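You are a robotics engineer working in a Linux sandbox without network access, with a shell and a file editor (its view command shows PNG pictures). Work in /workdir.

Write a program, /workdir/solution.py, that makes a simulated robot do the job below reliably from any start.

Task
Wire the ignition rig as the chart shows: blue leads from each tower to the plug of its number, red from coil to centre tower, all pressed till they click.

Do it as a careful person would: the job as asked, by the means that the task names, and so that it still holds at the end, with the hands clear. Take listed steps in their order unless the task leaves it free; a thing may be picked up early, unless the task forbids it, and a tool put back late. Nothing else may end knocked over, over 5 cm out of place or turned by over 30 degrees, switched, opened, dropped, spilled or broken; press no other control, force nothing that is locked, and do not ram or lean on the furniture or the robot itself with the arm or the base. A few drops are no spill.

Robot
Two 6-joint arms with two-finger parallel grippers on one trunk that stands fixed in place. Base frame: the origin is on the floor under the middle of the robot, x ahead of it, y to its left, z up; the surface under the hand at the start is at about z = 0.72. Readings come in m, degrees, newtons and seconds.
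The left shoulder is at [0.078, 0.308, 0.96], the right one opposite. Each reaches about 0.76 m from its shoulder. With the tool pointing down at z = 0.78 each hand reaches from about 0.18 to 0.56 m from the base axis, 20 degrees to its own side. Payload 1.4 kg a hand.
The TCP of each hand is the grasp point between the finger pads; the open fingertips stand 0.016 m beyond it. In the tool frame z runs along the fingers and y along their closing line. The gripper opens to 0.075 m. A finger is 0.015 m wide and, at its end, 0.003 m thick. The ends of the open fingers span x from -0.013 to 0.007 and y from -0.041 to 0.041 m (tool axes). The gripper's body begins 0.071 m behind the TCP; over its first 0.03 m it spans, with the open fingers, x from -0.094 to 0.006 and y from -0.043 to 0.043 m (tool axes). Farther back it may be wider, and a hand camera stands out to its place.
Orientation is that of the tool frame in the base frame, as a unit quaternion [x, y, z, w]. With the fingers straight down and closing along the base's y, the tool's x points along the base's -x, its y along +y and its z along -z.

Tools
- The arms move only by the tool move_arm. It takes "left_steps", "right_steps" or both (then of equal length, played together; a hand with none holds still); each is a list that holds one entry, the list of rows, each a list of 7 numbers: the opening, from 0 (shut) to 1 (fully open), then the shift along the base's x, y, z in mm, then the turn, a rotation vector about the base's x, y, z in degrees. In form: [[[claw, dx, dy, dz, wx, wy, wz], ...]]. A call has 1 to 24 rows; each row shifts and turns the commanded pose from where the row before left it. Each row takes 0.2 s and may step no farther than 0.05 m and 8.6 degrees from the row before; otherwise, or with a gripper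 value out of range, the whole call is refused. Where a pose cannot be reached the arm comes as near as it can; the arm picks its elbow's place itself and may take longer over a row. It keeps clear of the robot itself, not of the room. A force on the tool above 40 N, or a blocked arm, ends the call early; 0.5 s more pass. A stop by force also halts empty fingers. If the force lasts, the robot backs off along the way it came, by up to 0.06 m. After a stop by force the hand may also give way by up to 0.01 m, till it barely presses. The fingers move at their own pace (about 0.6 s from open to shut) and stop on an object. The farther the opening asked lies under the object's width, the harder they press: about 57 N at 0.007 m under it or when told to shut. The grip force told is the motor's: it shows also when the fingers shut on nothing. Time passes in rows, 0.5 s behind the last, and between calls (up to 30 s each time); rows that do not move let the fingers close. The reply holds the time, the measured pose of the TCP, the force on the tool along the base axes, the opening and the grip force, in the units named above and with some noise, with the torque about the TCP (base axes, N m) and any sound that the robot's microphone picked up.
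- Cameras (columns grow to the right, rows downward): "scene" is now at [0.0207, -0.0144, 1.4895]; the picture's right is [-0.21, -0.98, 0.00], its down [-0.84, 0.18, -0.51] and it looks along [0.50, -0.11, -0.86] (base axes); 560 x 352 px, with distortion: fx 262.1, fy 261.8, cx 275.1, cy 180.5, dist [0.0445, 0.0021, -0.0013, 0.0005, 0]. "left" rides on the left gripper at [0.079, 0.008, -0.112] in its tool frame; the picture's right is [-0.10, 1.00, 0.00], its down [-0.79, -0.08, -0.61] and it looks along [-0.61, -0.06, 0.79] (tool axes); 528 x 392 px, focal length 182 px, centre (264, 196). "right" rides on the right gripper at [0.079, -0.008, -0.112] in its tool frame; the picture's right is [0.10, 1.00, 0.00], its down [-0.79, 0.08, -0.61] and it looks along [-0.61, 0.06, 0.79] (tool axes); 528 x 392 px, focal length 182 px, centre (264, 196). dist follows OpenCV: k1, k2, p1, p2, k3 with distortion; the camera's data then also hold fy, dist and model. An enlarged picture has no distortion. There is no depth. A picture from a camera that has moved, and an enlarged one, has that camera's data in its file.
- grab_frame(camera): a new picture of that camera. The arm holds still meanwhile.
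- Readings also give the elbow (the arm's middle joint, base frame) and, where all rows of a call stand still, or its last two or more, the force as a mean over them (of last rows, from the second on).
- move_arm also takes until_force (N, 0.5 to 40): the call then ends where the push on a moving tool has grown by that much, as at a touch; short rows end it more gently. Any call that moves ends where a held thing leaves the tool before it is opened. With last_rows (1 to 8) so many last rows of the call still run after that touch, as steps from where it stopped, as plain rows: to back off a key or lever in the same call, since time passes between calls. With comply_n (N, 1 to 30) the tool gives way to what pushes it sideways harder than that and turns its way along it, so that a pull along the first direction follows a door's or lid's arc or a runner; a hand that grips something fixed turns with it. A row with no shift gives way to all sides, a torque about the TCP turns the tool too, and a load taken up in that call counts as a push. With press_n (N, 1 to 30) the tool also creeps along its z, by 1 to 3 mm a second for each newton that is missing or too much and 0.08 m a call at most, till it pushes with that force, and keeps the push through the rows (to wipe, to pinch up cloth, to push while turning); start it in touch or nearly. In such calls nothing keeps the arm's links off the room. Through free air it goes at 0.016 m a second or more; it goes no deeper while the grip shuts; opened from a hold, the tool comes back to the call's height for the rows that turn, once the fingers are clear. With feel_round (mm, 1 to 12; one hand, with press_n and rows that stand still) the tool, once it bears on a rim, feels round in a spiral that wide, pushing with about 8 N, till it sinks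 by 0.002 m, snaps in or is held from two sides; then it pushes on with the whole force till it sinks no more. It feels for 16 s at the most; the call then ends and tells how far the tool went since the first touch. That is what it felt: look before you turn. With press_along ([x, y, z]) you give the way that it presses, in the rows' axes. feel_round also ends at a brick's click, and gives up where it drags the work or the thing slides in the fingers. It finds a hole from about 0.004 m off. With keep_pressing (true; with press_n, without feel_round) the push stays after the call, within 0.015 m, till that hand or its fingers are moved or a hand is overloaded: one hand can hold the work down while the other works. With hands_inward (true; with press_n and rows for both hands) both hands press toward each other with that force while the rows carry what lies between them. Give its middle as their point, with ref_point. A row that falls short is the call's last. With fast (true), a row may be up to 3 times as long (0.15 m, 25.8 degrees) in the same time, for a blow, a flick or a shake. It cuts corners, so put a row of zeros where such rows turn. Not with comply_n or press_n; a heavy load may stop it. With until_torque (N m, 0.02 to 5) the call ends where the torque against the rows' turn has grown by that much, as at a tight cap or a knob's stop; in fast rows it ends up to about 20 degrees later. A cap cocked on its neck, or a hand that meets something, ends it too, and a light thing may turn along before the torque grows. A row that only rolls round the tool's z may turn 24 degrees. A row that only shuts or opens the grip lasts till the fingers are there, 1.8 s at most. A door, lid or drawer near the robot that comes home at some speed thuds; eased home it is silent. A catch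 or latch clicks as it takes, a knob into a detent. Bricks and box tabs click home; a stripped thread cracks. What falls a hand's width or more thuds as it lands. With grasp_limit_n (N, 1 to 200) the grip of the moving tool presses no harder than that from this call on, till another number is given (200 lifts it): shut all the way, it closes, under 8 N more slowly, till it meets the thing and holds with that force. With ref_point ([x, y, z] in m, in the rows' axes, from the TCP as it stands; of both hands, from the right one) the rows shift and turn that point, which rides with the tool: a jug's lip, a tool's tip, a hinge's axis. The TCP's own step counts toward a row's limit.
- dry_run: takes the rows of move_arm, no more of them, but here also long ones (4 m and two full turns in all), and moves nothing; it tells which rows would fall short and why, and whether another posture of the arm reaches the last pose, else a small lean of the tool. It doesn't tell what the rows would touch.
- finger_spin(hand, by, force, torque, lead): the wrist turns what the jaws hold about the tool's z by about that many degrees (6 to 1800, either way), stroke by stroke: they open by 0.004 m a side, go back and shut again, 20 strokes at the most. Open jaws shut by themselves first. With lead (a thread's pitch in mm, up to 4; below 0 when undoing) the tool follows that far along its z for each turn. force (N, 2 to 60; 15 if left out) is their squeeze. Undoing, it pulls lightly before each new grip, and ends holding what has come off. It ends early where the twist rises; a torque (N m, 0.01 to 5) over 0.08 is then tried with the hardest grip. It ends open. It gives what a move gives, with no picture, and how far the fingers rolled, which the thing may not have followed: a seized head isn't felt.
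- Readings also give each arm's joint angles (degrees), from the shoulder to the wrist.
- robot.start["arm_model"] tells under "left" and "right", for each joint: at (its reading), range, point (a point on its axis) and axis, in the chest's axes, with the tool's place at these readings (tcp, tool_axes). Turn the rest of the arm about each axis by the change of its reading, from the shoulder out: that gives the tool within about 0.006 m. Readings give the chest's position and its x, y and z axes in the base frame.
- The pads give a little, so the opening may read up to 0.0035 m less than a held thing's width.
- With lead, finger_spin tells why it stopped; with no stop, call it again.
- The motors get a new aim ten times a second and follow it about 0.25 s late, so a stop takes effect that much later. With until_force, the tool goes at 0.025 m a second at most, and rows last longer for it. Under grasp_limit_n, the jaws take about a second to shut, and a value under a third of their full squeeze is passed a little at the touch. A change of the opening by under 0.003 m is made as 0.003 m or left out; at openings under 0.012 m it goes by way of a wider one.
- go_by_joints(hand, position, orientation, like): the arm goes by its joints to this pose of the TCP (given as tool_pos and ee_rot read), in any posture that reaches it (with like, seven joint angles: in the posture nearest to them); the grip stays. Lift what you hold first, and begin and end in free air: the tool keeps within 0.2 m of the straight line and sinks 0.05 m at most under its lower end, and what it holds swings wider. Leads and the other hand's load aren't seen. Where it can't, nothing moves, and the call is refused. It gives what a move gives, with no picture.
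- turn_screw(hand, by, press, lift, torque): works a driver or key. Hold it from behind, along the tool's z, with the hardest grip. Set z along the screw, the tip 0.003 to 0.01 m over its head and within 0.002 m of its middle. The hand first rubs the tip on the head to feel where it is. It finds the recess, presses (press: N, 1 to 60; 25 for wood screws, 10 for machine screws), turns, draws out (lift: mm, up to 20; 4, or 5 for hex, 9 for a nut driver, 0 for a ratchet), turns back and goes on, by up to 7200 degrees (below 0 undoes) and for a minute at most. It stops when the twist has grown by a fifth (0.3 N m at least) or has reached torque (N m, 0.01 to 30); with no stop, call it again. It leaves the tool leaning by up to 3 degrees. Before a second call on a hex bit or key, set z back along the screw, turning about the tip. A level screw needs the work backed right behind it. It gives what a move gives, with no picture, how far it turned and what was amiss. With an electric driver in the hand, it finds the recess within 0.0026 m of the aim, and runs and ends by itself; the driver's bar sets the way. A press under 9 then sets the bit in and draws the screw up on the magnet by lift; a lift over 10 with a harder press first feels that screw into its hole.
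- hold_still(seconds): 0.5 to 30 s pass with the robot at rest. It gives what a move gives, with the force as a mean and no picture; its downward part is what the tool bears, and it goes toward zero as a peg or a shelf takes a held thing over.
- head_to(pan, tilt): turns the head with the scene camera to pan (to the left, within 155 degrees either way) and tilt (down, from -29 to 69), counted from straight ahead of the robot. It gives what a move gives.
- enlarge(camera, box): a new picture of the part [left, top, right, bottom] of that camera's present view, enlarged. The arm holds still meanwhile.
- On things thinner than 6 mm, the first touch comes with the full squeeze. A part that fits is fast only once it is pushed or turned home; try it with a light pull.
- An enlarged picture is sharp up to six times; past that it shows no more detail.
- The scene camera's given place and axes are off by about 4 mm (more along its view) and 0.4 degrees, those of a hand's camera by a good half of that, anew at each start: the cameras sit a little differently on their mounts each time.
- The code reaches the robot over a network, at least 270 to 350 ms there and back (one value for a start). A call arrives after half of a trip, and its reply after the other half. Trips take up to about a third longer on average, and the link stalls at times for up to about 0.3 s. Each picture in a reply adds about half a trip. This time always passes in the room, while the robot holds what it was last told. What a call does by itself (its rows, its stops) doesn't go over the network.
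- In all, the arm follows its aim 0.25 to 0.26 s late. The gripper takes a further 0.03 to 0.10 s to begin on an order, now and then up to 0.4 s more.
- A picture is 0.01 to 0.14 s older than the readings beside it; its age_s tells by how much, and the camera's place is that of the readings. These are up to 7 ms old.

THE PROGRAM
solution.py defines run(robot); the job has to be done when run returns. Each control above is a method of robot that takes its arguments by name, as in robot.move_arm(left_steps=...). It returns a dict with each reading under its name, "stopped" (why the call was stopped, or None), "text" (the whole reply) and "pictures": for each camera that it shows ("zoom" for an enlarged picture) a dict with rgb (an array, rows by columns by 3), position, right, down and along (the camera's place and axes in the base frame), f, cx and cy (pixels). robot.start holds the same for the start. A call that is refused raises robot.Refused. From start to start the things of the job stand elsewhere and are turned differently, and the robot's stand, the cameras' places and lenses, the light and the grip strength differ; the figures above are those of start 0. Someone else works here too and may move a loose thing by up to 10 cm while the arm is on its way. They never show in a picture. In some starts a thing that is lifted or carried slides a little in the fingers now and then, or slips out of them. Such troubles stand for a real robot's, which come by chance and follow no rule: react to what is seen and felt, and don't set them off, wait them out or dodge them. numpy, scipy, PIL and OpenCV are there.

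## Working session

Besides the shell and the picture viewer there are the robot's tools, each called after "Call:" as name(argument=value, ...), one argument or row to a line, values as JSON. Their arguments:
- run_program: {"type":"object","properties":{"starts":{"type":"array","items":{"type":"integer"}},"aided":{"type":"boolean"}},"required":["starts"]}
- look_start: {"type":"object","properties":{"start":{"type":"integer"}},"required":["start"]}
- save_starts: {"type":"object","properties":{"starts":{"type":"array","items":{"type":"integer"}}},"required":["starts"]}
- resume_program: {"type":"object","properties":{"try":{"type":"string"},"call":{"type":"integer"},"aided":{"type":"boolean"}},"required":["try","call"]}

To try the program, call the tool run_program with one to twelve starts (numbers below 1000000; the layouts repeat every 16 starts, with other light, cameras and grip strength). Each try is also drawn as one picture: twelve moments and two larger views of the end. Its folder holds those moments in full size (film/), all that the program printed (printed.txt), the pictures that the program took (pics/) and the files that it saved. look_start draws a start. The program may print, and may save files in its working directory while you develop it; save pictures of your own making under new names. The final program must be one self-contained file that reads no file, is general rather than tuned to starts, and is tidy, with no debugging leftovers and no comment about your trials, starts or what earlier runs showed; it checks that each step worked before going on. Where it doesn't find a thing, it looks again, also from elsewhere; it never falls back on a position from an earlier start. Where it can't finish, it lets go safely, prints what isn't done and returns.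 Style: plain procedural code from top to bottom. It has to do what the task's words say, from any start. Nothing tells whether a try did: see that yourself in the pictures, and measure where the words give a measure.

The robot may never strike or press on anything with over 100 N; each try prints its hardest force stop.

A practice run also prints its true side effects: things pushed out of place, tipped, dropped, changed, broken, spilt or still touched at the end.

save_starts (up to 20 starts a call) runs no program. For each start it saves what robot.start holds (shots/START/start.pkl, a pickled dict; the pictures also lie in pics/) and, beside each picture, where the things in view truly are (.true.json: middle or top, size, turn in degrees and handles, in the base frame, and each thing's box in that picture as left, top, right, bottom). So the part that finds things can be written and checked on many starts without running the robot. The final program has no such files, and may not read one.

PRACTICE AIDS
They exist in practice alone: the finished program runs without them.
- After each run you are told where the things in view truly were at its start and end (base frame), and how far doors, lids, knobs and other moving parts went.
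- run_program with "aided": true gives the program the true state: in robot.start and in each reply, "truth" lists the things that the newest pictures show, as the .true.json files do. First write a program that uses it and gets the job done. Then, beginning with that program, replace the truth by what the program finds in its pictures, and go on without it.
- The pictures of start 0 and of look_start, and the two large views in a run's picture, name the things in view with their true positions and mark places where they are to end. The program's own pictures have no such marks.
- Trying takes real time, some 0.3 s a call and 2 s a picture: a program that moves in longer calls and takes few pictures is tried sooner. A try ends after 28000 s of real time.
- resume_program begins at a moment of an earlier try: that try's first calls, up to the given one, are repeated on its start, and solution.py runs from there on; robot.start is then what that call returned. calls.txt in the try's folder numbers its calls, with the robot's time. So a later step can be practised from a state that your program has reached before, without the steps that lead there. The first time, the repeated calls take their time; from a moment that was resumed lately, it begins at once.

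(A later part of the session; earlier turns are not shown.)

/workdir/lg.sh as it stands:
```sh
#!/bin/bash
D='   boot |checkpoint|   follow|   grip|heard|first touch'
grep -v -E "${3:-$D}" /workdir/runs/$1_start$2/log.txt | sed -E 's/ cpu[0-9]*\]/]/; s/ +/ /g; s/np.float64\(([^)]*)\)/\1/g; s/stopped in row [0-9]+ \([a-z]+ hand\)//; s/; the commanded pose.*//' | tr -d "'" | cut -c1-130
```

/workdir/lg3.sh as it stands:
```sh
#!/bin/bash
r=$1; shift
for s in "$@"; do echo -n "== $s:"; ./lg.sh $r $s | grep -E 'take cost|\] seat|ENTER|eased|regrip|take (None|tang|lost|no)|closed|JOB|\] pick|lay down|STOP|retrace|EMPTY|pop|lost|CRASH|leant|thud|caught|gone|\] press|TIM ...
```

```bash
cd /workdir && ./lg3.sh 033 0 1 2 4 5 8 9 | cut -c1-2000
```

```text
== 0: @48 JOB1 @69 pick (L) t4.2g t1.2  OK tinf t0.3  OK @154 LT1 -10,-20 1.2 l49 ETeT @172 RP1 -10,-20 0.6 l-19 ETeF ETeF p0.1 @224 STOP  41 N p0.1 p0.2 @258 STOP  40 N FAILTF u u u tinf tinf tinf tinf tinf tinf tinf tinf @369 take no grip lay @394 pick (R) t3.9g t2.2 retrace 413 414 t2.3 closed 0.0043 retrace 108 110 t2.6  OK t7.3g t2.3  OK @523 RP1 0,-50 5.3 l-16 ETeT @541 LT1 0,-50 2.3 l63 ETeT @567 JOB2 @591 pick (R) t4.2g t0.0  OK t4.4g t2.3 closed 0.0241 retrace 494 495 t3.9g t2.0 closed 0.032 retrace 282 283 t2.8  OK @736 LT2 -100,-60 2.0 l-33 ETeF p0.9 @771 RP2 -100,-40 1.9 l19 ETeF p0.4 @814 JOB5 @834 pick (L) t0.0  OK t3.2g t0.8  OK @916 LP5 -140,130 1.6 l-49 ETeF p1.0 @960 RT5 -140,130 0.9 l1 ETeF p0.2 @1004 JOB6 @1026 pick (L) t0.2  OK t7.6g t1.7  OK @1103 RT6 -20,10 1.1 l-21 ETeF p0.3 @1142 LP6 -20,10 0.9 l-11 ETeF ETeF p0.2 @1228 JOB3 @1254 pick (R) t0.5  OK t4.8g t2.8  OK @1329 RP3 10,-30 2.9 l-59 ETeF p0.9 @1366 LT3 10,-30 1.3 l41 ETeF p0.7 @1414 JOB4 @1436 pick (R) t0.7  TIME
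== 1: @54 JOB1 @75 pick (L) lay @113 pick (R) lay @151 pick (R) @161 take tangled lay @189 pick (L) @200 take tangled lay @232 pick (L) @242 take tangled lay @272 pick (R) t0.5 closed 0.01 OK t0.9  OK @333 RP1 -10,-20 2.3 l-51 ETeF p0.6 @392 LT1 -10,-20 1.0 l43 ETeF p1.0 @438 JOB2 @459 pick (R) @468 take tangled lay @496 pick (R) t0.2  OK @541 take tangled lay @567 pick (R) t0.0  OK t4.2 t3.1g @627 take tangled lay @655 pick (L) t1.7  OK t2.7g t1.4  OK @726 RP2 -110,-40 2.9 l-50 ETeF p1.1 @760 LT2 -110,-40 2.2 l-40 ETeF p0.8 @806 JOB5 @827 pick (L) t0.0  OK t2.1g t1.3 closed 0.0146 retrace 323 330 t1.3  OK @935 LP5 40,110 2.1 l30 ETeF p1.0 @975 RT5 40,110 1.9 l-0 ETeF p0.2 @1016 JOB6 @1036 pick (R) t4.8g @1055 take tangled lay @1082 pick (R) tinf t0.0 closed 0.01 OK t1.8g t0.2 closed 0.01 OK @1155 RT6 -20,10 1.2 l3 ETeF p0.2 top gone [0.36 0.15 0.34] FAILTF @1186 STOP  40 N retrace 164 250 tinf t0.8 closed 0.01 OK @1225 LP6 -30,40 5.0 l7 ETeF FAILTF @1247 lost L 0.0046 t2.0 closed 0.01 OK @1285 LP6 -160,40 9.6 l-49 ET @1299 STOP  47 NeF p0.9 @1321 RT6 -160,40 5.7 l-40 ETeF p0.6 TIME
== 2: @48 JOB1 @66 pick (R) @76 take tangled lay @105 pick (R) @114 take tangled lay @140 pick (R) @151 take tangled lay @184 pick (R) t3.0g t2.0  OK t1.6  OK @265 LT1 -10,-30 3.0 l63 ETeT @283 RP1 -10,-30 1.4 l-50 ETeF p0.5 @328 JOB2 @347 pick (L) t1.3  OK t1.8 closed 0.0 retrace 409 417 t2.7  OK @449 LT2 -150,-100 4.1 l-33 ETeF EF FAILTF @531 LT2 -110,-50 6.0 l-43 ETeF p2.2 @563 STOP  40 N p1.8 @585 RP2 -110,-50 2.3 l-40 ETeF p0.7 @626 JOB5 @647 pick (L) t2.3  OK t1.6  OK @714 LP5 -150,90 4.3 l-41 ETeF ETeF p0.9 @785 RT5 -150,90 3.7 l-20 ETeF p0.5 @830 JOB6 @850 pick (L) t4.9g lay @901 pick (L) lay @945 pick (L) t4.2g t0.6  OK t2.1  OK @1022 LP6 -30,40 2.5 l48 ETeF p3.0 @1061 RT6 -30,40 1.8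 l46 ETeF p0.5 @1107 JOB3 @1128 pick (R) t0.3  OK t1.7  OK @1209 LT3 10,-10 1.9 l41 ETeT @1252 RP3 10,-10 1.0 l-42 ETeF p0.5 @1299 JOB4 @1310 pick None @1321 pick None @1332 pick None @1343 pick None @1356 pick None @1367 pick None @1378 pick None @1389 pick None @1389 JOB FAILED @1398 JOB, @1423 pick (L, red) t1.1  TIME
== 4: @49 JOB1 @67 pick (L) t6.3 tinf t107.4 t10.9g t6.3  OK tinf t0.9  OK @175 regrip [R] t18.3 t9.5g t9.9g t10.2g t8.3g t9.9g t8.1g t9.7g @261 take no grip lay @285 STOP  touch @287 pick (L) @298 take tangled lay @328 pick (L) lay @367 pick (L) t3.0  OK t1.8  OK @437 RP1 30,-50 4.1 l-50 ETeF ETeT @486 LT1 30,-50 2.8 l49 ETeF p0.6 @527 JOB2 @550 pick (L) t1.8 closed 0.01 OK t2.9  OK @618 RP2 -110,-80 3.8 l-50 ET @633 STOP : the arm was blockedeF p3.0 @656 STOP  40 N @660 LT2 -110,-80 1.9 l-54 ETeT @688 JOB5 @710 pick (L) t1.9  OK t4.4 t4.2g t6.2g t5.4 closed 0.01 OK @812 LP5 -160,-180 5.2 l-80 leanL8 ET leanL8 leanL13 leanL15eT @834 RT5 -160,-180 2.2 l61 ETeT @860 JOB6 @884 pick (L) t6.8 tinf t6.8 t2.5  OK t10.7g t15.3 tinf t10.1 t10.3g t11.2 t5.4 closed 0.0 retrace 240 243 t8.5 @1049 take no grip lay @1055 STOP  49 N @1079 pick (R) t5.1g t2.5  OK t8.2g tinf t8.3g tinf t7.6  OK @1187 regrip [R] t7.3 t19.3g t7.2 tinf t7.8  OK @1258 regrip [R] t8.0 @1276 take tangled lay TIME
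== 5: @53 JOB1 @74 pick (R) @85 take tangled lay @115 pick (R) t3.4  OK t12.5 t9.7 t11.4g t10.1 t7.8 t11.8 t11.0 t12.0 @227 take no grip lay @254 pick (R) @264 take tangled lay @290 pick (R) t1.0 closed 0.01 OK t3.1g t4.1  OK @369 RP1 -50,0 3.5 l-59 ETeT @387 LT1 -50,0 1.9 l-38 ETeF p0.7 @443 JOB2 @464 pick (L) t0.2 closed 0.01 OK t3.9g t5.5 t3.0  OK leanL18 @553 LP2 50,-50 4.8 l48 ETeF p2.5 p1.9 @624 RT2 50,-50 3.3 l-2 ETeF p0.4 @669 JOB5 @690 pick (L) t0.4  OK t12.1 t11.5 t3.4  OK @778 LP5 70,100 2.9 l57 ET @792 STOP : the arm was blockedeF p2.0 @813 RT5 70,100 2.0 l42 ETeF p0.8 @862 JOB6 @882 pick (L) t5.5 t2.0  OK t0.0  OK @962 RT6 -10,-10 2.9 l-48 ETeT @981 LP6 -10,-10 1.4 l-1 ETeF p0.2 @1012 STOP  44 N p0.2 @1030 STOP  41 N p0.1 @1052 STOP  42 N FAILTF u u u @1083 STOP : the held thing L the tool retrace 70 529 take lost @1108 pick None @1131 pick (L, red) lay @1160 pick (L) lay @1201 pick (L) lay @1241 pick (L) t2.7 closed 0.01 OK t3.8g tinf t3.2g tinf t3.5g tinf t3.8g TIME
== 8: @44 JOB1 @64 pick (R) t1.3  OK t1.7  OK @131 STOP  40 N retrace 370 385 @132 STOP  40 N @132 RP1 -50,-10 2.2 l-48 FAILFF @134 STOP : the arm was blocked retrace 52 134 @135 LT1 -50,-50 5.6 l-25 FAILFT retrace 0 134 t3.3g t1.3  OK @180 RP1 -100,-60 8.8 l-48 ETeF p0.9 @216 LT1 -100,-60 5.1 l-30 ETeF p0.9 @262 JOB2 @281 pick (R) t0.9  OK t8.7 t6.5 t8.5 t10.6g t8.9 t8.5g t7.1  OK @406 LT2 -100,-50 2.7 l-48 ETeF p0.7 @438 RP2 -100,-40 1.8 l11 EF FAILTF @495 RP2 -100,-10 5.6 l2 ETeF p0.4 @535 JOB5 @557 pick (L, red) lay @586 pick (L) lay @630 pick (L) t4.4g tinf t5.8g t1.6  OK t4.5 t8.0g t11.7 t7.0g t11.4 t12.0 t4.0  OK @787 LP5 50,110 4.1 l57 ETeF p1.4 @829 RT5 50,110 2.5 l52 ETeT @855 JOB6 @875 pick (L) t3.8  OK tinf t13.6g tinf t10.7g t9.1 t12.4g t8.0g @988 take tangled lay @1016 pick (R) t1.2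  OK t7.0 t8.0 t7.0 t8.4 t7.2 t7.9 t6.9  OK @1138 regrip [R] t6.7 tinf t6.7 t8.3 t6.8 t9.2g @1209 take tangled lay @1237 pick (L) t2.5  OK tinf t13.8 TIME
== 9: @49 JOB1 @68 pick (R) t4.9g t0.8  OK t4.3g t3.3  OK @149 RP1 0,90 2.4 l48 ETeF p1.0 @183 LT1 0,90 1.7 l26 ETeF p0.5 @249 JOB2 @271 pick (R) t0.6  OK t1.7 closed 0.0249 retrace 501 504 t2.7  OK @374 RP2 -100,-70 2.3 l-40 ETeF p1.0 @409 LT2 -100,-70 1.6 l-22 ETeT @435 JOB5 @462 pick None @484 pick (L, red) lay @515 pick (L) lay @550 pick (L) t4.9g t0.6  OK t2.5g t0.3 closed 0.0086 OK @635 LP5 -130,140 1.3 l-2 ETeF p0.3 @674 RT5 -130,140 1.1 l31 ETeF p0.9 @718 JOB6 @743 pick (L) lay @786 pick (L) lay @825 pick (L) t3.4g tinf t3.2  OK t0.1  OK @908 RT6 60,90 1.8 l48 ETeF p0.6 @946 LP6 60,90 0.9 l-13 ETeF p0.4 @989 JOB3 @1009 pick (L) t4.1 t5.1g t2.8g t0.7  OK t9.4g tinf t8.7g t11.4g tinf t9.0g @1141 take tangled lay @1168 pick (R) t4.4g t6.5g t5.0  OK t0.9  OK @1253 regrip [L] t0.1  OK @1286 LT3 10,-10 1.0 l29 ETeF p0.5 @1324 RP3 10,-10 0.7 l-30 ET @1337 STOP  43 NeF p0.6 @1366 JOB4 TIME
```

```bash
cd /workdir && wc -l src/*.py
```

```text
    80 src/base.py
    66 src/dev_tail.py
    15 src/e1.py
    19 src/e10.py
    33 src/e11.py
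    11 src/e12.py
    21 src/e13.py
     2 src/e14.py
    28 src/e15.py
    22 src/e16.py
    82 src/e17.py
    31 src/e2.py
    22 src/e3.py
    35 src/e4.py
    33 src/e5.py
    15 src/e6.py
    22 src/e7.py
    51 src/e8.py
    39 src/e9.py
   276 src/p1_head.py
   298 src/p2_cam.py
   263 src/p3_move.py
   219 src/p4_see.py
   229 src/p5_trace.py
   158 src/p6_pick.py
   145 src/p7_plan.py
   386 src/p8_air.py
   351 src/p9_seat.py
   183 src/p9_wire.py
  3135 total
```

```bash
cd /workdir && cat src/p9_wire.py
```

```text
# ---------------------------------------------------------------- the job

JOBS = [(("tower %d" % n, "plug %d" % n), "blue") for n in (1, 2, 5, 6, 3, 4)] + [(("coil", "centre tower"), "red")]
TRIES = 30
PATCH = np.array([0.2, 0.15])


def colour_at(name):
    return "red" if name in ("coil", "centre tower") else "blue"


def loose_cable(view, colour):
    """The places on the bench where a scene picture shows cable of a colour that is not plugged."""
    seen = at_height(view, loose_pixels(view, colour, S.strands), TABLE_Z + 0.01)
    return seen[bench_distance(seen) > -0.04]


def patch_to_search(plan, searched):
    """The middle of the patch with the most loose cable, above all where the next lead will lie, and the least searched."""
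    rest(*SIDE)
    view = look("scene", carry(rig_pose(), [[x, y, TABLE_Z] for x in (-0.2, 0.35) for y in (-0.4, 0.45)]), 0.0)
    seen = {colour: loose_cable(view, colour) for colour in ("blue", "red")}
    S.loose = np.vstack(list(seen.values()))
    if len(S.in_the_way) and not searched:
        return np.r_[S.in_the_way[:, :2].mean(0), TABLE_Z + 0.005]
    places = to_rig(seen[plan.colour])[:, :2]
    weight = 1 + 8 * on_rig(seen[plan.colour]) * (not searched) + (places[:, 1] * SOCKETS[plan.names[1]][1] > 0)
    centres = np.array([(x, y) for x in np.arange(-0.04, 0.2, 0.03) for y in np.arange(-0.26, 0.29, 0.03)])
    amount = np.exp(-(((places - centres[:, None]) / (0.8 * PATCH)) ** 4).sum(-1)) @ weight + 30 * np.abs(centres[:, 1])
    for place in searched:
        amount = amount * (1 - 0.5 * np.exp(-(norm(centres - to_rig(place)[:2]) / 0.15) ** 2))
    return carry(rig_pose(), np.r_[centres[amount.argmax()], TABLE_Z + 0.005])


def fetch(plan):
    """Pick a loose lead up by its cable, moving aside what lies on it. Gives the hand that holds it, or None."""
    searched = []
    for _ in range(8):
        searched.append(patch_to_search(plan, searched))
        pick = pick_from(searched[-1], PATCH, plan.colour)
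        say('pick', to_rig(searched[-1]), pick and (pick.hand, pick.colour))
        if pick:
            S.in_the_way = np.zeros((0, 3))
        if pick and pick.colour == plan.colour:
            weigh_loops(plan)
            return pick.hand
        if pick:
            S.moved_aside += 1
            searched.pop()
            if hoist(pick.hand):
                lay_down(pick.hand)
            else:
                let_go(pick.hand, TAKE_OPENING)
    return None


def inspect():
    """Look the rig over: strike off the sockets that are seen to be empty, and trace the plugged cables."""
    hand = max(SIDE, key=lambda hand: SIDE[hand] * rig_pose()[1, 3])
    rest(OTHER[hand])
    views = survey(hand, carry(rig_pose(), [0.02, 0.0, 0.79]), [0.2, 0.2])
    ridges = {colour: [ridge(view, colour) for view in views] for colour in ("blue", "red")}
    lines = [np.zeros((0, 3))]
    for name, B in list(S.plugged.items()):
        if max(find_hole(view, socket_place(name), 0.004)[1] for view in views) > 0.38:
            say('EMPTY', name)
            del S.plugged[name]
            S.pops = max(S.pops - 1, 0)
            continue
        options = seated(name, tail_heading(B) + np.radians(np.arange(-45, 46, 5)))
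        stubs = carry(options, TAIL_END - np.outer([0.002, 0.005, 0.008], [1, 0, 0]))
        B = S.plugged[name] = options[cable_score(views, ridges[colour_at(name)], stubs).mean(1).argmax()]
        lines.append(trace_from_boot(views, ridges[colour_at(name)], B))
    S.strands = np.vstack(lines)
    keep('rig', views)
    say('inspect', [6 * len(l) - 6 for l in lines[1:]])


def press_loose():
    """After a pop that nothing explains, press the plugged boots again till the loose one has clicked."""
    for name, B in list(S.plugged.items())[::-1]:
        if S.pops > 0:
            hand = min(SIDE, key=lambda hand: pressing_pose(hand, name, B)[0])
            rest(OTHER[hand])
            clicked = press_home(hand, name, colour_at(name), B)
            if clicked is None:
                del S.plugged[name]
            S.pops -= clicked is not False
    S.pops = 0


def raise_lead(hand):
    """Lift the lead that a hand holds and hold it up. Gives False where it is caught on something."""
    if not hoist(hand):
        return False
    present(hand, -S.held[hand][:3, 0] if hand in S.held else np.zeros(3))
    return True


def wire(names, colour):
    """Put in one lead, starting afresh from whatever state a mishap leaves. Gives whether it is in."""
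    plan, S.missed = make_plan(names, colour), []
    for _ in range(TRIES):
        for hand in [hand for hand in S.held if not holds_boot(hand)]:
            say('lost', hand, opening(hand))
            let_go(hand, TAKE_OPENING)
        home = [name for name in names if name in S.plugged]
        checkpoint(names=names)
        if len(home) == 2:
            return True
        if len(home) + len(S.held) == 2:
            seat_boot(plan)
        elif home:
            unplug(home[0], colour)
        else:
            holder = next(iter(S.held), None) or fetch(plan)
            if holder is None:
                break
            trouble = "lost" if tool(holder)[2, 3] < 1.15 and not raise_lead(holder) else take_boot(holder, plan)
            say('take', trouble)
            if trouble == "lost":
                let_go(holder, TAKE_OPENING)
            elif trouble:
                lay_down(holder)
    return False


def set_up(robot):
    begin(robot)
    rest(*SIDE)
    if not find_rig():
        return False
    find_chart()
    choose_rests()
    calibrated = []
    for hand in SIDE:
        calibrated.append(calibrate_arm(hand) or calibrate_arm(hand))
        rest(hand)
    say('set up', calibrated, S.calibration[:4], np.round(S.chart, 3))
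    return all(calibrated)


def open_jobs():
    return [(names, colour) for names, colour in JOBS if not all(name in S.plugged for name in names)]


def free_hands():
    """Put down whatever the hands hold."""
    holders = list(S.held) or [hand for hand in SIDE if holds_cable(hand)]
    for hand in holders[1:]:
        let_go(hand, TAKE_OPENING)
    for hand in holders[:1]:
        if len(S.plugged) % 2:
            let_go(hand, TAKE_OPENING)
        else:
            lay_down(hand)


def wire_all():
    for _ in range(3):
        for names, colour in open_jobs():
            say('JOB', names)
            if not wire(names, colour):
                say('JOB FAILED')
                free_hands()
            inspect()
            press_loose()


def run(robot):
    try:
        if set_up(robot):
            wire_all()
        else:
            print("The rig could not be found and measured.")
    except robot.Refused as refusal:
        print("The robot refused a call:", refusal)
        free_hands()
    rest(*SIDE)
    for names, colour in open_jobs():
        print("Not done: the %s lead from %s to %s." % (colour, *names))
```

```bash
cd /workdir && cat src/p8_air.py
```

```text
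# ---------------------------------------------------------------- taking the boots of a hanging lead

TAKE_OPENING = 0.04
STAND_OFF = 0.07
HANG = CABLE_LENGTH + 0.02


def hang_line(holder, q):
    """Top and bottom of the space in which a lead may hang from a hand."""
    top = forward(holder, q)[..., :3, 3]
    return top, top - HANG * UP


def hanging(holder):
    """The gaps that a lead hanging from a hand needs on a way."""
    def gaps(q):
        top, bottom = hang_line(holder, q[holder])
        return (np.minimum(bench_distance(bottom), trunk_distance(bottom)) - 0.04,
                sight_gap(top, bottom, *arm_balls(OTHER[holder], q[OTHER[holder]], FULL_OPENING)) - 0.09)
    return gaps


def well_inside(points):
    """The nearest places that are far enough from the table's edges and the chart for a lead to fall there."""
    return carry(rig_pose(), np.clip(to_rig(points), [-0.03, -0.18, 0], [0.11, 0.28, 9]))


def off_table(points):
    return norm(points - well_inside(points))


def draw_to(hand, goal, speed, **options):
    """Bring a hand that holds a lead to about a place, as straight as the arm allows."""
    now = joints(hand)
    q = now + S.random.normal(0, 0.4, (300, 6)) * [0, 0, 0, 1, 0.5, 0.5] - (goal - tool(hand)[:3, 3])[2] * np.array([0, 1.2, 0.3, 0, 0, 0])
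    q = reach_for(hand, q, goal + S.random.normal(0, 0.025, (300, 3)))
    cost = (10 * norm(forward(hand, q)[:, :3, 3] - goal) + 0.3 * norm(q - now)
            + 20 * np.maximum(0.15 - np.minimum(joint_room(hand, q), q[:, 2] - 0.35), 0)
            + 50 * np.maximum(0.04 - room_gaps(hand, q, 0.0).min(-1), 0))
    return travel({hand: q[cost.argmin()]}, speed, lambda q: (), **options)


def hoist(hand):
    """Draw a held lead up until it hangs free. Gives False, and puts it back, where it is caught on something."""
    rest(OTHER[hand])
    mishaps, start = S.pops + S.stops, tool(hand)[:3, 3]
    care = {"until_force": min(20 + 6 * len(S.missed), 39)} if S.plugged or on_rig(start) else {}
    draw_to(hand, well_inside(np.r_[start[:2], 1.1]), 0.07, **care)
    if S.pops + S.stops == mishaps:
        return True
    S.missed.append(start)
    retrace()
    return False


def holding_cost(hand, T, q):
    """How poor a place and posture are for holding a lead up."""
    return 10 * off_table(T[:, :3, 3]) + 15 * np.maximum(0.2 - np.minimum(joint_room(hand, q), np.nan_to_num(q[:, 2]) - 0.35), 0)


def holding_places(hand, count, y, spread):
    """Random places between the arms at which to hold a lead up, some of them high, and what their height costs."""
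    higher = 0.22 * S.random.random(count) ** 2.5
    places = [0.43, y, 1.24 if hand in S.held else 1.19] + S.random.normal(size=(count, 3)) * spread + np.outer(higher, UP)
    return places, 3 * higher


def holding_poses(hand, count):
    """Random poses in which a hand holds a lead up between the arms and leaves room for the other hand."""
    s = SIDE[hand]
    yaw, pitch = s * S.random.uniform(-1.7, 0.2, count), S.random.uniform(-0.2, 1.0, count)
    R = turn(2, yaw) @ turn(1, np.pi / 2 + pitch) @ turn(2, S.random.uniform(-2.0, 2.0, count))
    places, cost = holding_places(hand, count, 0.03 * s, [0.05, 0.06, 0.02])
    T = pose(R, places)
    q = joints_for(hand, T)
    cost = cost + holding_cost(hand, T, q) + 12 * np.maximum((1.27 if hand in S.held else 1.2) - T[:, 2, 3], 0)
    if hand in S.held:  # a cable that leaves the tail upward may fall across the gripper
        cost = cost + 4 * np.maximum(-(T @ S.held[hand])[:, 2, 0] - 0.2, 0) + 2 * np.maximum(0.25 - pitch, 0)
    else:
        cost = cost + 3 * np.maximum(np.abs(R[:, 2, 0]) - 0.15, 0) + 0.5 * np.abs(yaw + 1.1 * s) + np.abs(pitch - 0.35)
    return T[cost < 3], q[cost < 3], cost[cost < 3]


def present(hand, lower_side=None):
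    """Hold a lead up, with the given direction of the tool pointing down as far as it can, or else in any new way."""
    T, q, cost = holding_poses(hand, 6000)
    if lower_side is None:
        cost = cost + 1.5 * np.cos(norm(rotvec(T[:, :3, :3] @ tool(hand)[:3, :3].T))) + 0.5 * S.random.normal(size=6) @ q.T
    else:
        cost = cost + 2 * T[:, 2, :3] @ lower_side + 0.5 * np.abs(q[:, 4] - np.pi / 2)
    return len(q) and travel({hand: q[cost.argmin()]}, 0.12, hanging(hand))


def views_of_lead(holder, middle):
    """Pictures of a hanging lead from the free hand's camera, at places far apart, and from the scene camera."""
    hand = OTHER[holder]
    S.claw[hand] = FULL_OPENING
    ends = middle + 0.13 * np.vstack([np.eye(3), -np.eye(3)])
    options = viewing_poses(hand, middle, 0.34, 0.44, (-0.3, 0.5), 14000)
    options = options[sight_gap(middle + 0.05 * UP, middle - 0.15 * UP, *arm_balls(hand, options, FULL_OPENING)) > 0.15]
    eyes = (forward(hand, options) @ mount(hand))[:, :3, 3]
    hidden = sight_gap(eyes, middle, *arm_balls(holder, joints(holder), 0.01)) < 0.03
    sides = unit(eyes - middle)
    visited, views = [unit(camera_now("scene")[:3, 3] - middle)], []
    for _ in range(6):
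        if len(views) == 3 or not len(options):
            break
        novelty = np.min([norm(sides - side) for side in visited], 0).clip(max=0.8)
        k = (novelty - 0.1 * norm(options - joints(hand)) - 0.4 * hidden).argmax()
        visited.append(sides[k])
        if travel({hand: options[k]}, extra=hanging(holder)):
            views.append(look(hand, ends, 0.04))
    return views[::-1] + [look("scene", ends, 0.04)]


def own_length(views, colour, line, known):
    """How much of a line at least two pictures show as cable, apart from points that are known already."""
    seen = sum((sample(colours(view)[colour], project(view, line)) > 0.3)
               & (norm(project(view, line)[:, None] - project(view, known)).min(1) > 0.008 * view.scale) for view in views)
    return STEP * np.sum(seen >= 2)


def scan_lead(holder, colour, drop):
    """Look at the hanging lead, whose ends are about that far down.

    Gives its free boots, points all over it, and whether other leads hang on it.
    """
    top = tool(holder)[:3, 3]
    held = tool(holder) @ S.held[holder] if holder in S.held else None
    views = views_of_lead(holder, (top if held is None else carry(held, [-0.07, 0, 0])) - drop * UP)
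    keep('air', views, holder, colour)
    if len(views) < 3:
        return [], top[None], False

    def around(points):
        near = (norm(points[..., :2] - top[:2]) < 0.22) & (points[..., 2] < top[2] + 0.12) & (points[..., 2] > 0.87)
        near[near] = bench_distance(points[near]) > 0.025
        return near

    def free(points):
        return around(points) & (True if held is None else norm(points - carry(held, PIN_MIDDLE)) > 0.025)

    boots = [boot for boot in find_boots(views, colour, free) if held is None or norm(boot.pose[:3, 3] - held[:3, 3]) > 0.035]
    lines = [line[around(line)] for line in [boot.line for boot in boots] + trace_cables(views, colour, around)]
    lengths = [own_length(views, colour, line, np.vstack([top] + lines[:k])) for k, line in enumerate(lines)]
    lines = [line for k, line in enumerate(lines) if k < len(boots) or lengths[k] > 0.4 * STEP * len(line)]
    other_colour = "red" if colour == "blue" else "blue"
    tangled = (len(boots) > (2 if held is None else 1) or sum(sorted(lengths)[-2:]) > 1.5 * CABLE_LENGTH
               or any(len(boot.line) > 16 for boot in find_boots(views, other_colour, free)))
    if held is not None:
        tangled |= any(norm(boot.line - carry(held, TAIL_END)).min() > CABLE_LENGTH - STEP * len(boot.line) + 0.05 for boot in boots)
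    say('scan', [(round(b.share, 2), 6 * len(b.line) - 6) for b in boots], [int(1000 * l) for l in lengths if l], 'tangled' * int(tangled))
    pins = [carry(boot.pose, np.outer([-0.3, 0.3, 1], PIN_TIP)) for boot in boots]
    return [boot.pose for boot in boots], np.vstack([top] + lines + pins), tangled


def lead_gap(hand, q, points):
    """Gap between an arm with its fingers ready and points of a lead, for each of several cases."""
    centres, radii = arm_balls(hand, q, TAKE_OPENING)
    square = dot(centres, centres)[:, :, None] + dot(points, points)[:, None] - 2 * centres @ np.swapaxes(points, 1, 2)
    return (np.sqrt(np.maximum(square, 0)) - radii[:, None]).min((1, 2))


def hanging_twist(B):
    """The heading at which a cable would end up that leaves a boot's tail and bends straight down."""
    tail = -B[..., :3, 0]
    axis = np.cross(tail, -UP)
    pin = (rotation(unit(axis) * np.arccos(-tail[..., 2:].clip(-1, 1))) @ B[..., :3, 2:3])[..., 0]
    return np.arctan2(pin[..., 1], pin[..., 0])


def holder_moves(holder):
    """Ways to move the holding hand: joint angles, how the lead would move, the cost, and whether that is a guess."""
    T, count = tool(holder), 4000
    yaws = S.random.uniform(-2.2, 2.2, count)
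    places, cost = holding_places(holder, count, 0.0, [0.06, 0.09, 0.03])
    level = pose(turn(2, yaws) @ T[:3, :3], places)
    q = joints_for(holder, level)
    cost = cost + holding_cost(holder, level, q) + 0.1 * np.abs(yaws)
    usable = np.flatnonzero(cost < 3)[:550]
    tilted, tilted_q, tilted_cost = (part[:400] for part in holding_poses(holder, count))
    moves = tilted @ inverse(T)
    if holder in S.held:
        twist = hanging_twist(tilted @ S.held[holder]) - hanging_twist(T @ S.held[holder])
        root = carry(S.held[holder], [-0.07, 0, 0])
        moves = pose(turn(2, twist), carry(tilted, root)) @ pose(np.eye(3), -carry(T, root))
    return (np.vstack([q[usable], tilted_q]), np.vstack([level[usable] @ inverse(T), moves]),
            np.r_[cost[usable], 0.5 * tilted_cost + 1.6 + 1.5 * (1 - moves[:, 2, 2])],
            np.arange(len(usable) + len(moves)) >= len(usable))


def snag_costs(takes, points):
    """For each pose of the tool, how much of a lead lies where the fingers pass as they come in and shut."""
    x, y, z = np.moveaxis(carry(inverse(takes), points), -1, 0)
    within = np.minimum(0.021 - z, np.minimum(0.011 - x, x + 0.012 + 0.65 * (0.016 - z)))
    aside = 7 * np.clip((np.abs(y) - 0.005) / 0.008, 0, 1)
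    threaded = 12 * np.clip(-(z + 0.004) / 0.008, 0, 1) * np.clip((x + 0.022) / 0.02, 0, 1)
    return (np.clip(within / 0.006, 0, 1) * np.maximum(aside, threaded) * (np.abs(y) < TAKE_OPENING / 2 + 0.015)).max(1)


def choose_take(holder, boots, points, grip_cost):
    """The cheapest way for the free hand to get one of the boots, with a move of the holding hand."""
    hand = OTHER[holder]
    q, moves, move_cost, guessed = holder_moves(holder)
    best = SimpleNamespace(cost=np.inf, guessed=False)
    for B in boots:
        first = grip_cost + snag_costs(B @ GRIPS, points)
        grips = np.argsort(first)[:70]
        takes = moves[:, None] @ B @ GRIPS[grips]
        near, far = joints_for(hand, takes), joints_for(hand, backed(takes, STAND_OFF))
        room = np.minimum(np.minimum(joint_room(hand, near), joint_room(hand, far) + 0.08), np.nan_to_num(near[..., 2]) - 0.4)
        behind = -carry(inverse(B @ GRIPS[grips]), points.mean(0))[:, 2]
        cost = (move_cost[:, None] + first[grips]
                + 30 * np.maximum(0.3 - room, 0) ** 2 + 99 * (room < 0.1)
                + 25 * np.maximum((0.97 if holder in S.held else 1.11) - takes[..., 2, 3], 0) + 10 * off_table(takes[..., :3, 3])
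                + 20 * np.maximum(behind - 0.02, 0) * (holder not in S.held))
        order = np.argsort(cost + S.random.uniform(0, 1.5, cost.shape), None)[:700]
        m, g = np.unravel_index(order[cost.ravel()[order] < 50], cost.shape)
        if not len(m):
            continue
        cost, others = cost[m, g], carry(moves[m], points[norm(points - carry(B, GRIP_POINT)) > 0.035])
        for postures in (near[m, g], far[m, g]):
            gap = np.minimum(arms_gap(hand, postures, TAKE_OPENING, q[m], 0.01), room_gaps(hand, postures, TAKE_OPENING).min(1))
            cost = cost + 60 * np.maximum(0.04 - gap, 0) + 99 * (gap < 0.018) + 100 * np.maximum(0.018 - lead_gap(hand, postures, others), 0)
        k = cost.argmin()
        if cost[k] < best.cost:
            best = SimpleNamespace(cost=cost[k], boot=B, index=grips[g[k]], guessed=guessed[m[k]],
                                   goals={holder: q[m[k]], hand: far[m[k], g[k]]})
    return best


def refit_boot(views, colour, start, spread, trust):
    """Fit a boot from a start and, if little of its outline is found, from starts rolled about its pin and its tail."""
    found, shares, _ = fit_boot(views, colour, start, spread, trust)
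    if shares[0] < 0.7:
        for twist in ([0, 0, 0.6], [0, 0, -0.6], [0.35, 0, 0], [-0.35, 0, 0]):
            other, other_shares, _ = fit_boot(views, colour, found @ pose(rotation(twist), np.zeros(3)), spread, trust)
            if other_shares.sum() > shares.sum() + 0.08:
                found, shares = other, other_shares
    return found, shares


def follow_boot(hand, colour, B, doubt):
    """Look at a hanging boot that should be near the pose B until it is found at rest. Gives its pose or None."""
    still = False
    for _ in range(5):
        views = boot_views(hand, B, 0.012 + 2 * doubt)
        spread = np.r_[[doubt] * 3, [0.06 + 10 * doubt] * 3]
        tries = S.random.normal(size=(4000, 6)) * spread
        start = likely_boots(views, colour, B @ pose(rotation(tries[:, 3:]), tries[:, :3]), 1)[0] if doubt > 0.004 else B
        found, shares = refit_boot(views, colour, start, np.minimum(spread, [0.003] * 3 + [0.15] * 3), 1.5 * spread)
        keep('hand', views, found); d = inverse(B) @ found
        say('   follow', shares.round(2), (d[:3, 3] * 1000).round(1), np.degrees(rotvec(d[:3, :3])).round())
        if shares.max() > 0.4 and shares[0] > 0.2:
            moved = norm(carry(found, GRIP_POINT) - carry(B, GRIP_POINT))
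            if moved < 0.002 or (still and moved < 0.004):
                return found
            B, doubt, still = found, np.clip(moved / 2, 0.003, 0.008), True
        else:
            doubt = min(1.5 * doubt, 0.015)
    return None


def holds_boot(hand):
    return 0.0072 < opening(hand) < 0.0135


def measure_grip(hand, colour, doubt):
    """Find anew how the boot sits in the fingers. Gives whether the pictures showed it there."""
    views = boot_views(hand, tool(hand) @ S.held[hand], 0.012)
    spread = np.array([doubt, doubt, doubt, 0.2, 0.12, 0.08])
    found, shares, _ = fit_boot(views, colour, tool(hand) @ S.held[hand], spread, spread, GRIP_POINT)
    keep('hand', views, found); d = inverse(tool(hand) @ S.held[hand]) @ found
    say('   grip', hand, shares.round(2), ((carry(d, GRIP_POINT) - GRIP_POINT) * 1000).round(1), np.degrees(rotvec(d[:3, :3])).round())
    if shares[0] > 0.35:
        S.held[hand] = inverse(tool(hand)) @ found
    return shares[0] > 0.35


def let_go(hand, width, distance=0.05):
    """Open the fingers and draw them back."""
    S.held.pop(hand, None)
    set_grip(hand, width)
    T = tool(hand)
    for way in (backed(T, distance), shifted(backed(T, distance / 2), distance / 2 * UP), backed(T, distance / 2)):
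        if joint_room(hand, joints_for(hand, way)) > 0:
            return not glide({hand: way}, 0.08)
    return False


def close_in(hand, colour, B, grip, doubt):
    """Bring the fingers round a hanging boot's tail, looking again on the way, and shut them."""
    for distance in (0.03, 0.0):
        B = follow_boot(hand, colour, B, doubt)
        if B is None or glide({hand: backed(B @ grip, distance)}, 0.06):
            return False
        settle(hand, backed(B @ grip, distance), tolerance=0.002 if distance else 0.001)
        doubt = 0.003
    set_grip(hand, 0.0)
    S.held[hand] = inverse(tool(hand)) @ B
    say('closed', opening(hand))
    return holds_boot(hand) and measure_grip(hand, colour, 0.002)


def lies_in_the_way(names, held_lead):
    """Whether a loose cable lies between two sockets, where a lead would trap it. Its places are noted."""
    course = np.linspace(*map(socket_place, names), 12) - 0.02 * UP
    view = look("scene", course, 0.09)
    pixels = np.vstack([loose_pixels(view, colour, np.vstack([S.strands, held_lead])) for colour in ("blue", "red")])
    apart = norm(pixels[:, None] - project(view, course)) / view.scale
    near = apart.min(1) < 0.04
    length = STEP * len(np.unique(np.floor(pixels[near] / view.scale / STEP), axis=0))
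    keep('way', view, pixels, near); say('in the way', round(length, 3))
    S.in_the_way = course[apart.argmin(1)[near & (length > 0.09)]]
    return length > 0.09


def take_boot(holder, plan):
    """Get the free hand a boot of the lead that hangs from the holder. Gives what went wrong, or None."""
    hand = OTHER[holder]
    grip_cost, missed, drop = grip_costs(plan, hand), 0.0, 0.19 if holder in S.held else 0.08
    for attempt in range(8):
        if not (holds_boot(holder) if holder in S.held else holds_cable(holder)):
            return "lost"
        boots, points, tangled = scan_lead(holder, plan.colour, drop)
        drop = np.clip(0.72 * (points[0, 2] - points[:, 2].min()), 0.16 if holder in S.held else 0.07, 0.22)
        if tangled:
            return "tangled"
        if plan.clearings < 2 and lies_in_the_way(plan.names, points):
            plan.clearings += 1
            return "in the way"
        take = choose_take(holder, boots, points, grip_cost + missed)
        say('take cost %.1f' % take.cost, *([take.guessed, np.degrees([LEANS[take.index], TILTS[take.index]]).round()] if take.cost < 99 else []))
        if take.cost > 4 + 2 * take.guessed + 0.6 * attempt + 2 * plan.given_up:
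            present(holder)
            continue
        if take.guessed:
            travel({holder: take.goals[holder]}, 0.12, hanging(holder))
            continue
        B, carried = inverse(tool(holder)) @ take.boot, carry(inverse(tool(holder)), points)
        S.claw[hand] = TAKE_OPENING
        if not travel(take.goals, 0.12, lambda q: [lead_gap(hand, q[hand], carry(forward(holder, q[holder]), carried)) - 0.04]):
            continue
        wait(1.5)
        if close_in(hand, plan.colour, tool(holder) @ B, GRIPS[take.index], 0.008):
            say('plan cost %.1f' % heading_costs(plan).min())
            if holder not in S.held:
                rest_of_lead = carry(inverse(tool(hand)) @ tool(holder), carried.mean(0))
                let_go(holder, TAKE_OPENING, STAND_OFF)
                travel({holder: S.rest[holder]}, extra=hanging(hand), most_lack=0.005)
                present(hand, unit(unit(rest_of_lead) - S.held[hand][:3, 0]))
            return None
        missed = missed + 1.2 * np.exp(-((LEANS - LEANS[take.index]) / 0.35) ** 2)
        let_go(hand, TAKE_OPENING, STAND_OFF)
        retrace()
    plan.given_up += 1
    return "no grip"


def lay_down(hand):
    """Lay the hanging lead out on the table beside the rig, where the fewest cables are, and let go of it."""
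    rest(OTHER[hand])
    count = 8000
    way = S.random.choice([-1, 1], (count, 1)) * rig_pose()[:3, 0]
    y = np.where(S.random.random(count) < 0.5, S.random.uniform(0.22, 0.3, count), S.random.uniform(-0.235, -0.21, count))
    middle = carry(rig_pose(), np.c_[S.random.normal(0.05, 0.015, count), y, 0 * y + TABLE_Z + 0.045])
    T = frame(S.random.normal(0, 0.45, (count, 3)) - UP, S.random.normal(size=(count, 3)), middle + 0.08 * way)
    high = shifted(T, 0.25 * UP - 0.13 * way)
    q, above = joints_for(hand, T), joints_for(hand, high)
    room = np.minimum(np.minimum(joint_room(hand, q), joint_room(hand, above)), np.nan_to_num(q[:, 2]) - 0.35)
    index = np.flatnonzero(room > 0.05)[:600]
    if len(index):
        q, above = q[index], above[index]
        gap = np.minimum(room_gaps(hand, q, TAKE_OPENING).min(1), strand_gap(hand, q, TAKE_OPENING))
        apart = to_rig(np.vstack([S.loose, S.strands]))[:, :2] - to_rig(middle[index])[:, None, :2]
        crowd = np.exp(-dot(apart / [0.15, 0.05], apart / [0.15, 0.05])).sum(1)
        cost = 0.3 * norm(above - joints(hand)) + 100 * np.maximum(0.025 - gap, 0) + 2 * crowd / (crowd.max() + 10)
        for k in np.argsort(cost)[:20:5]:
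            say('lay down', to_rig(middle[index[k]]).round(2), crowd[k].round(), crowd.max().round())
            draw_to(hand, np.r_[high[index[k], :2, 3], tool(hand)[2, 3]], 0.1)
            if travel({hand: above[k]}, 0.1, lambda q: ()) and travel({hand: q[k]}, 0.07, lambda q: ()):
                break
    let_go(hand, TAKE_OPENING, STAND_OFF)
    rest(hand)
```

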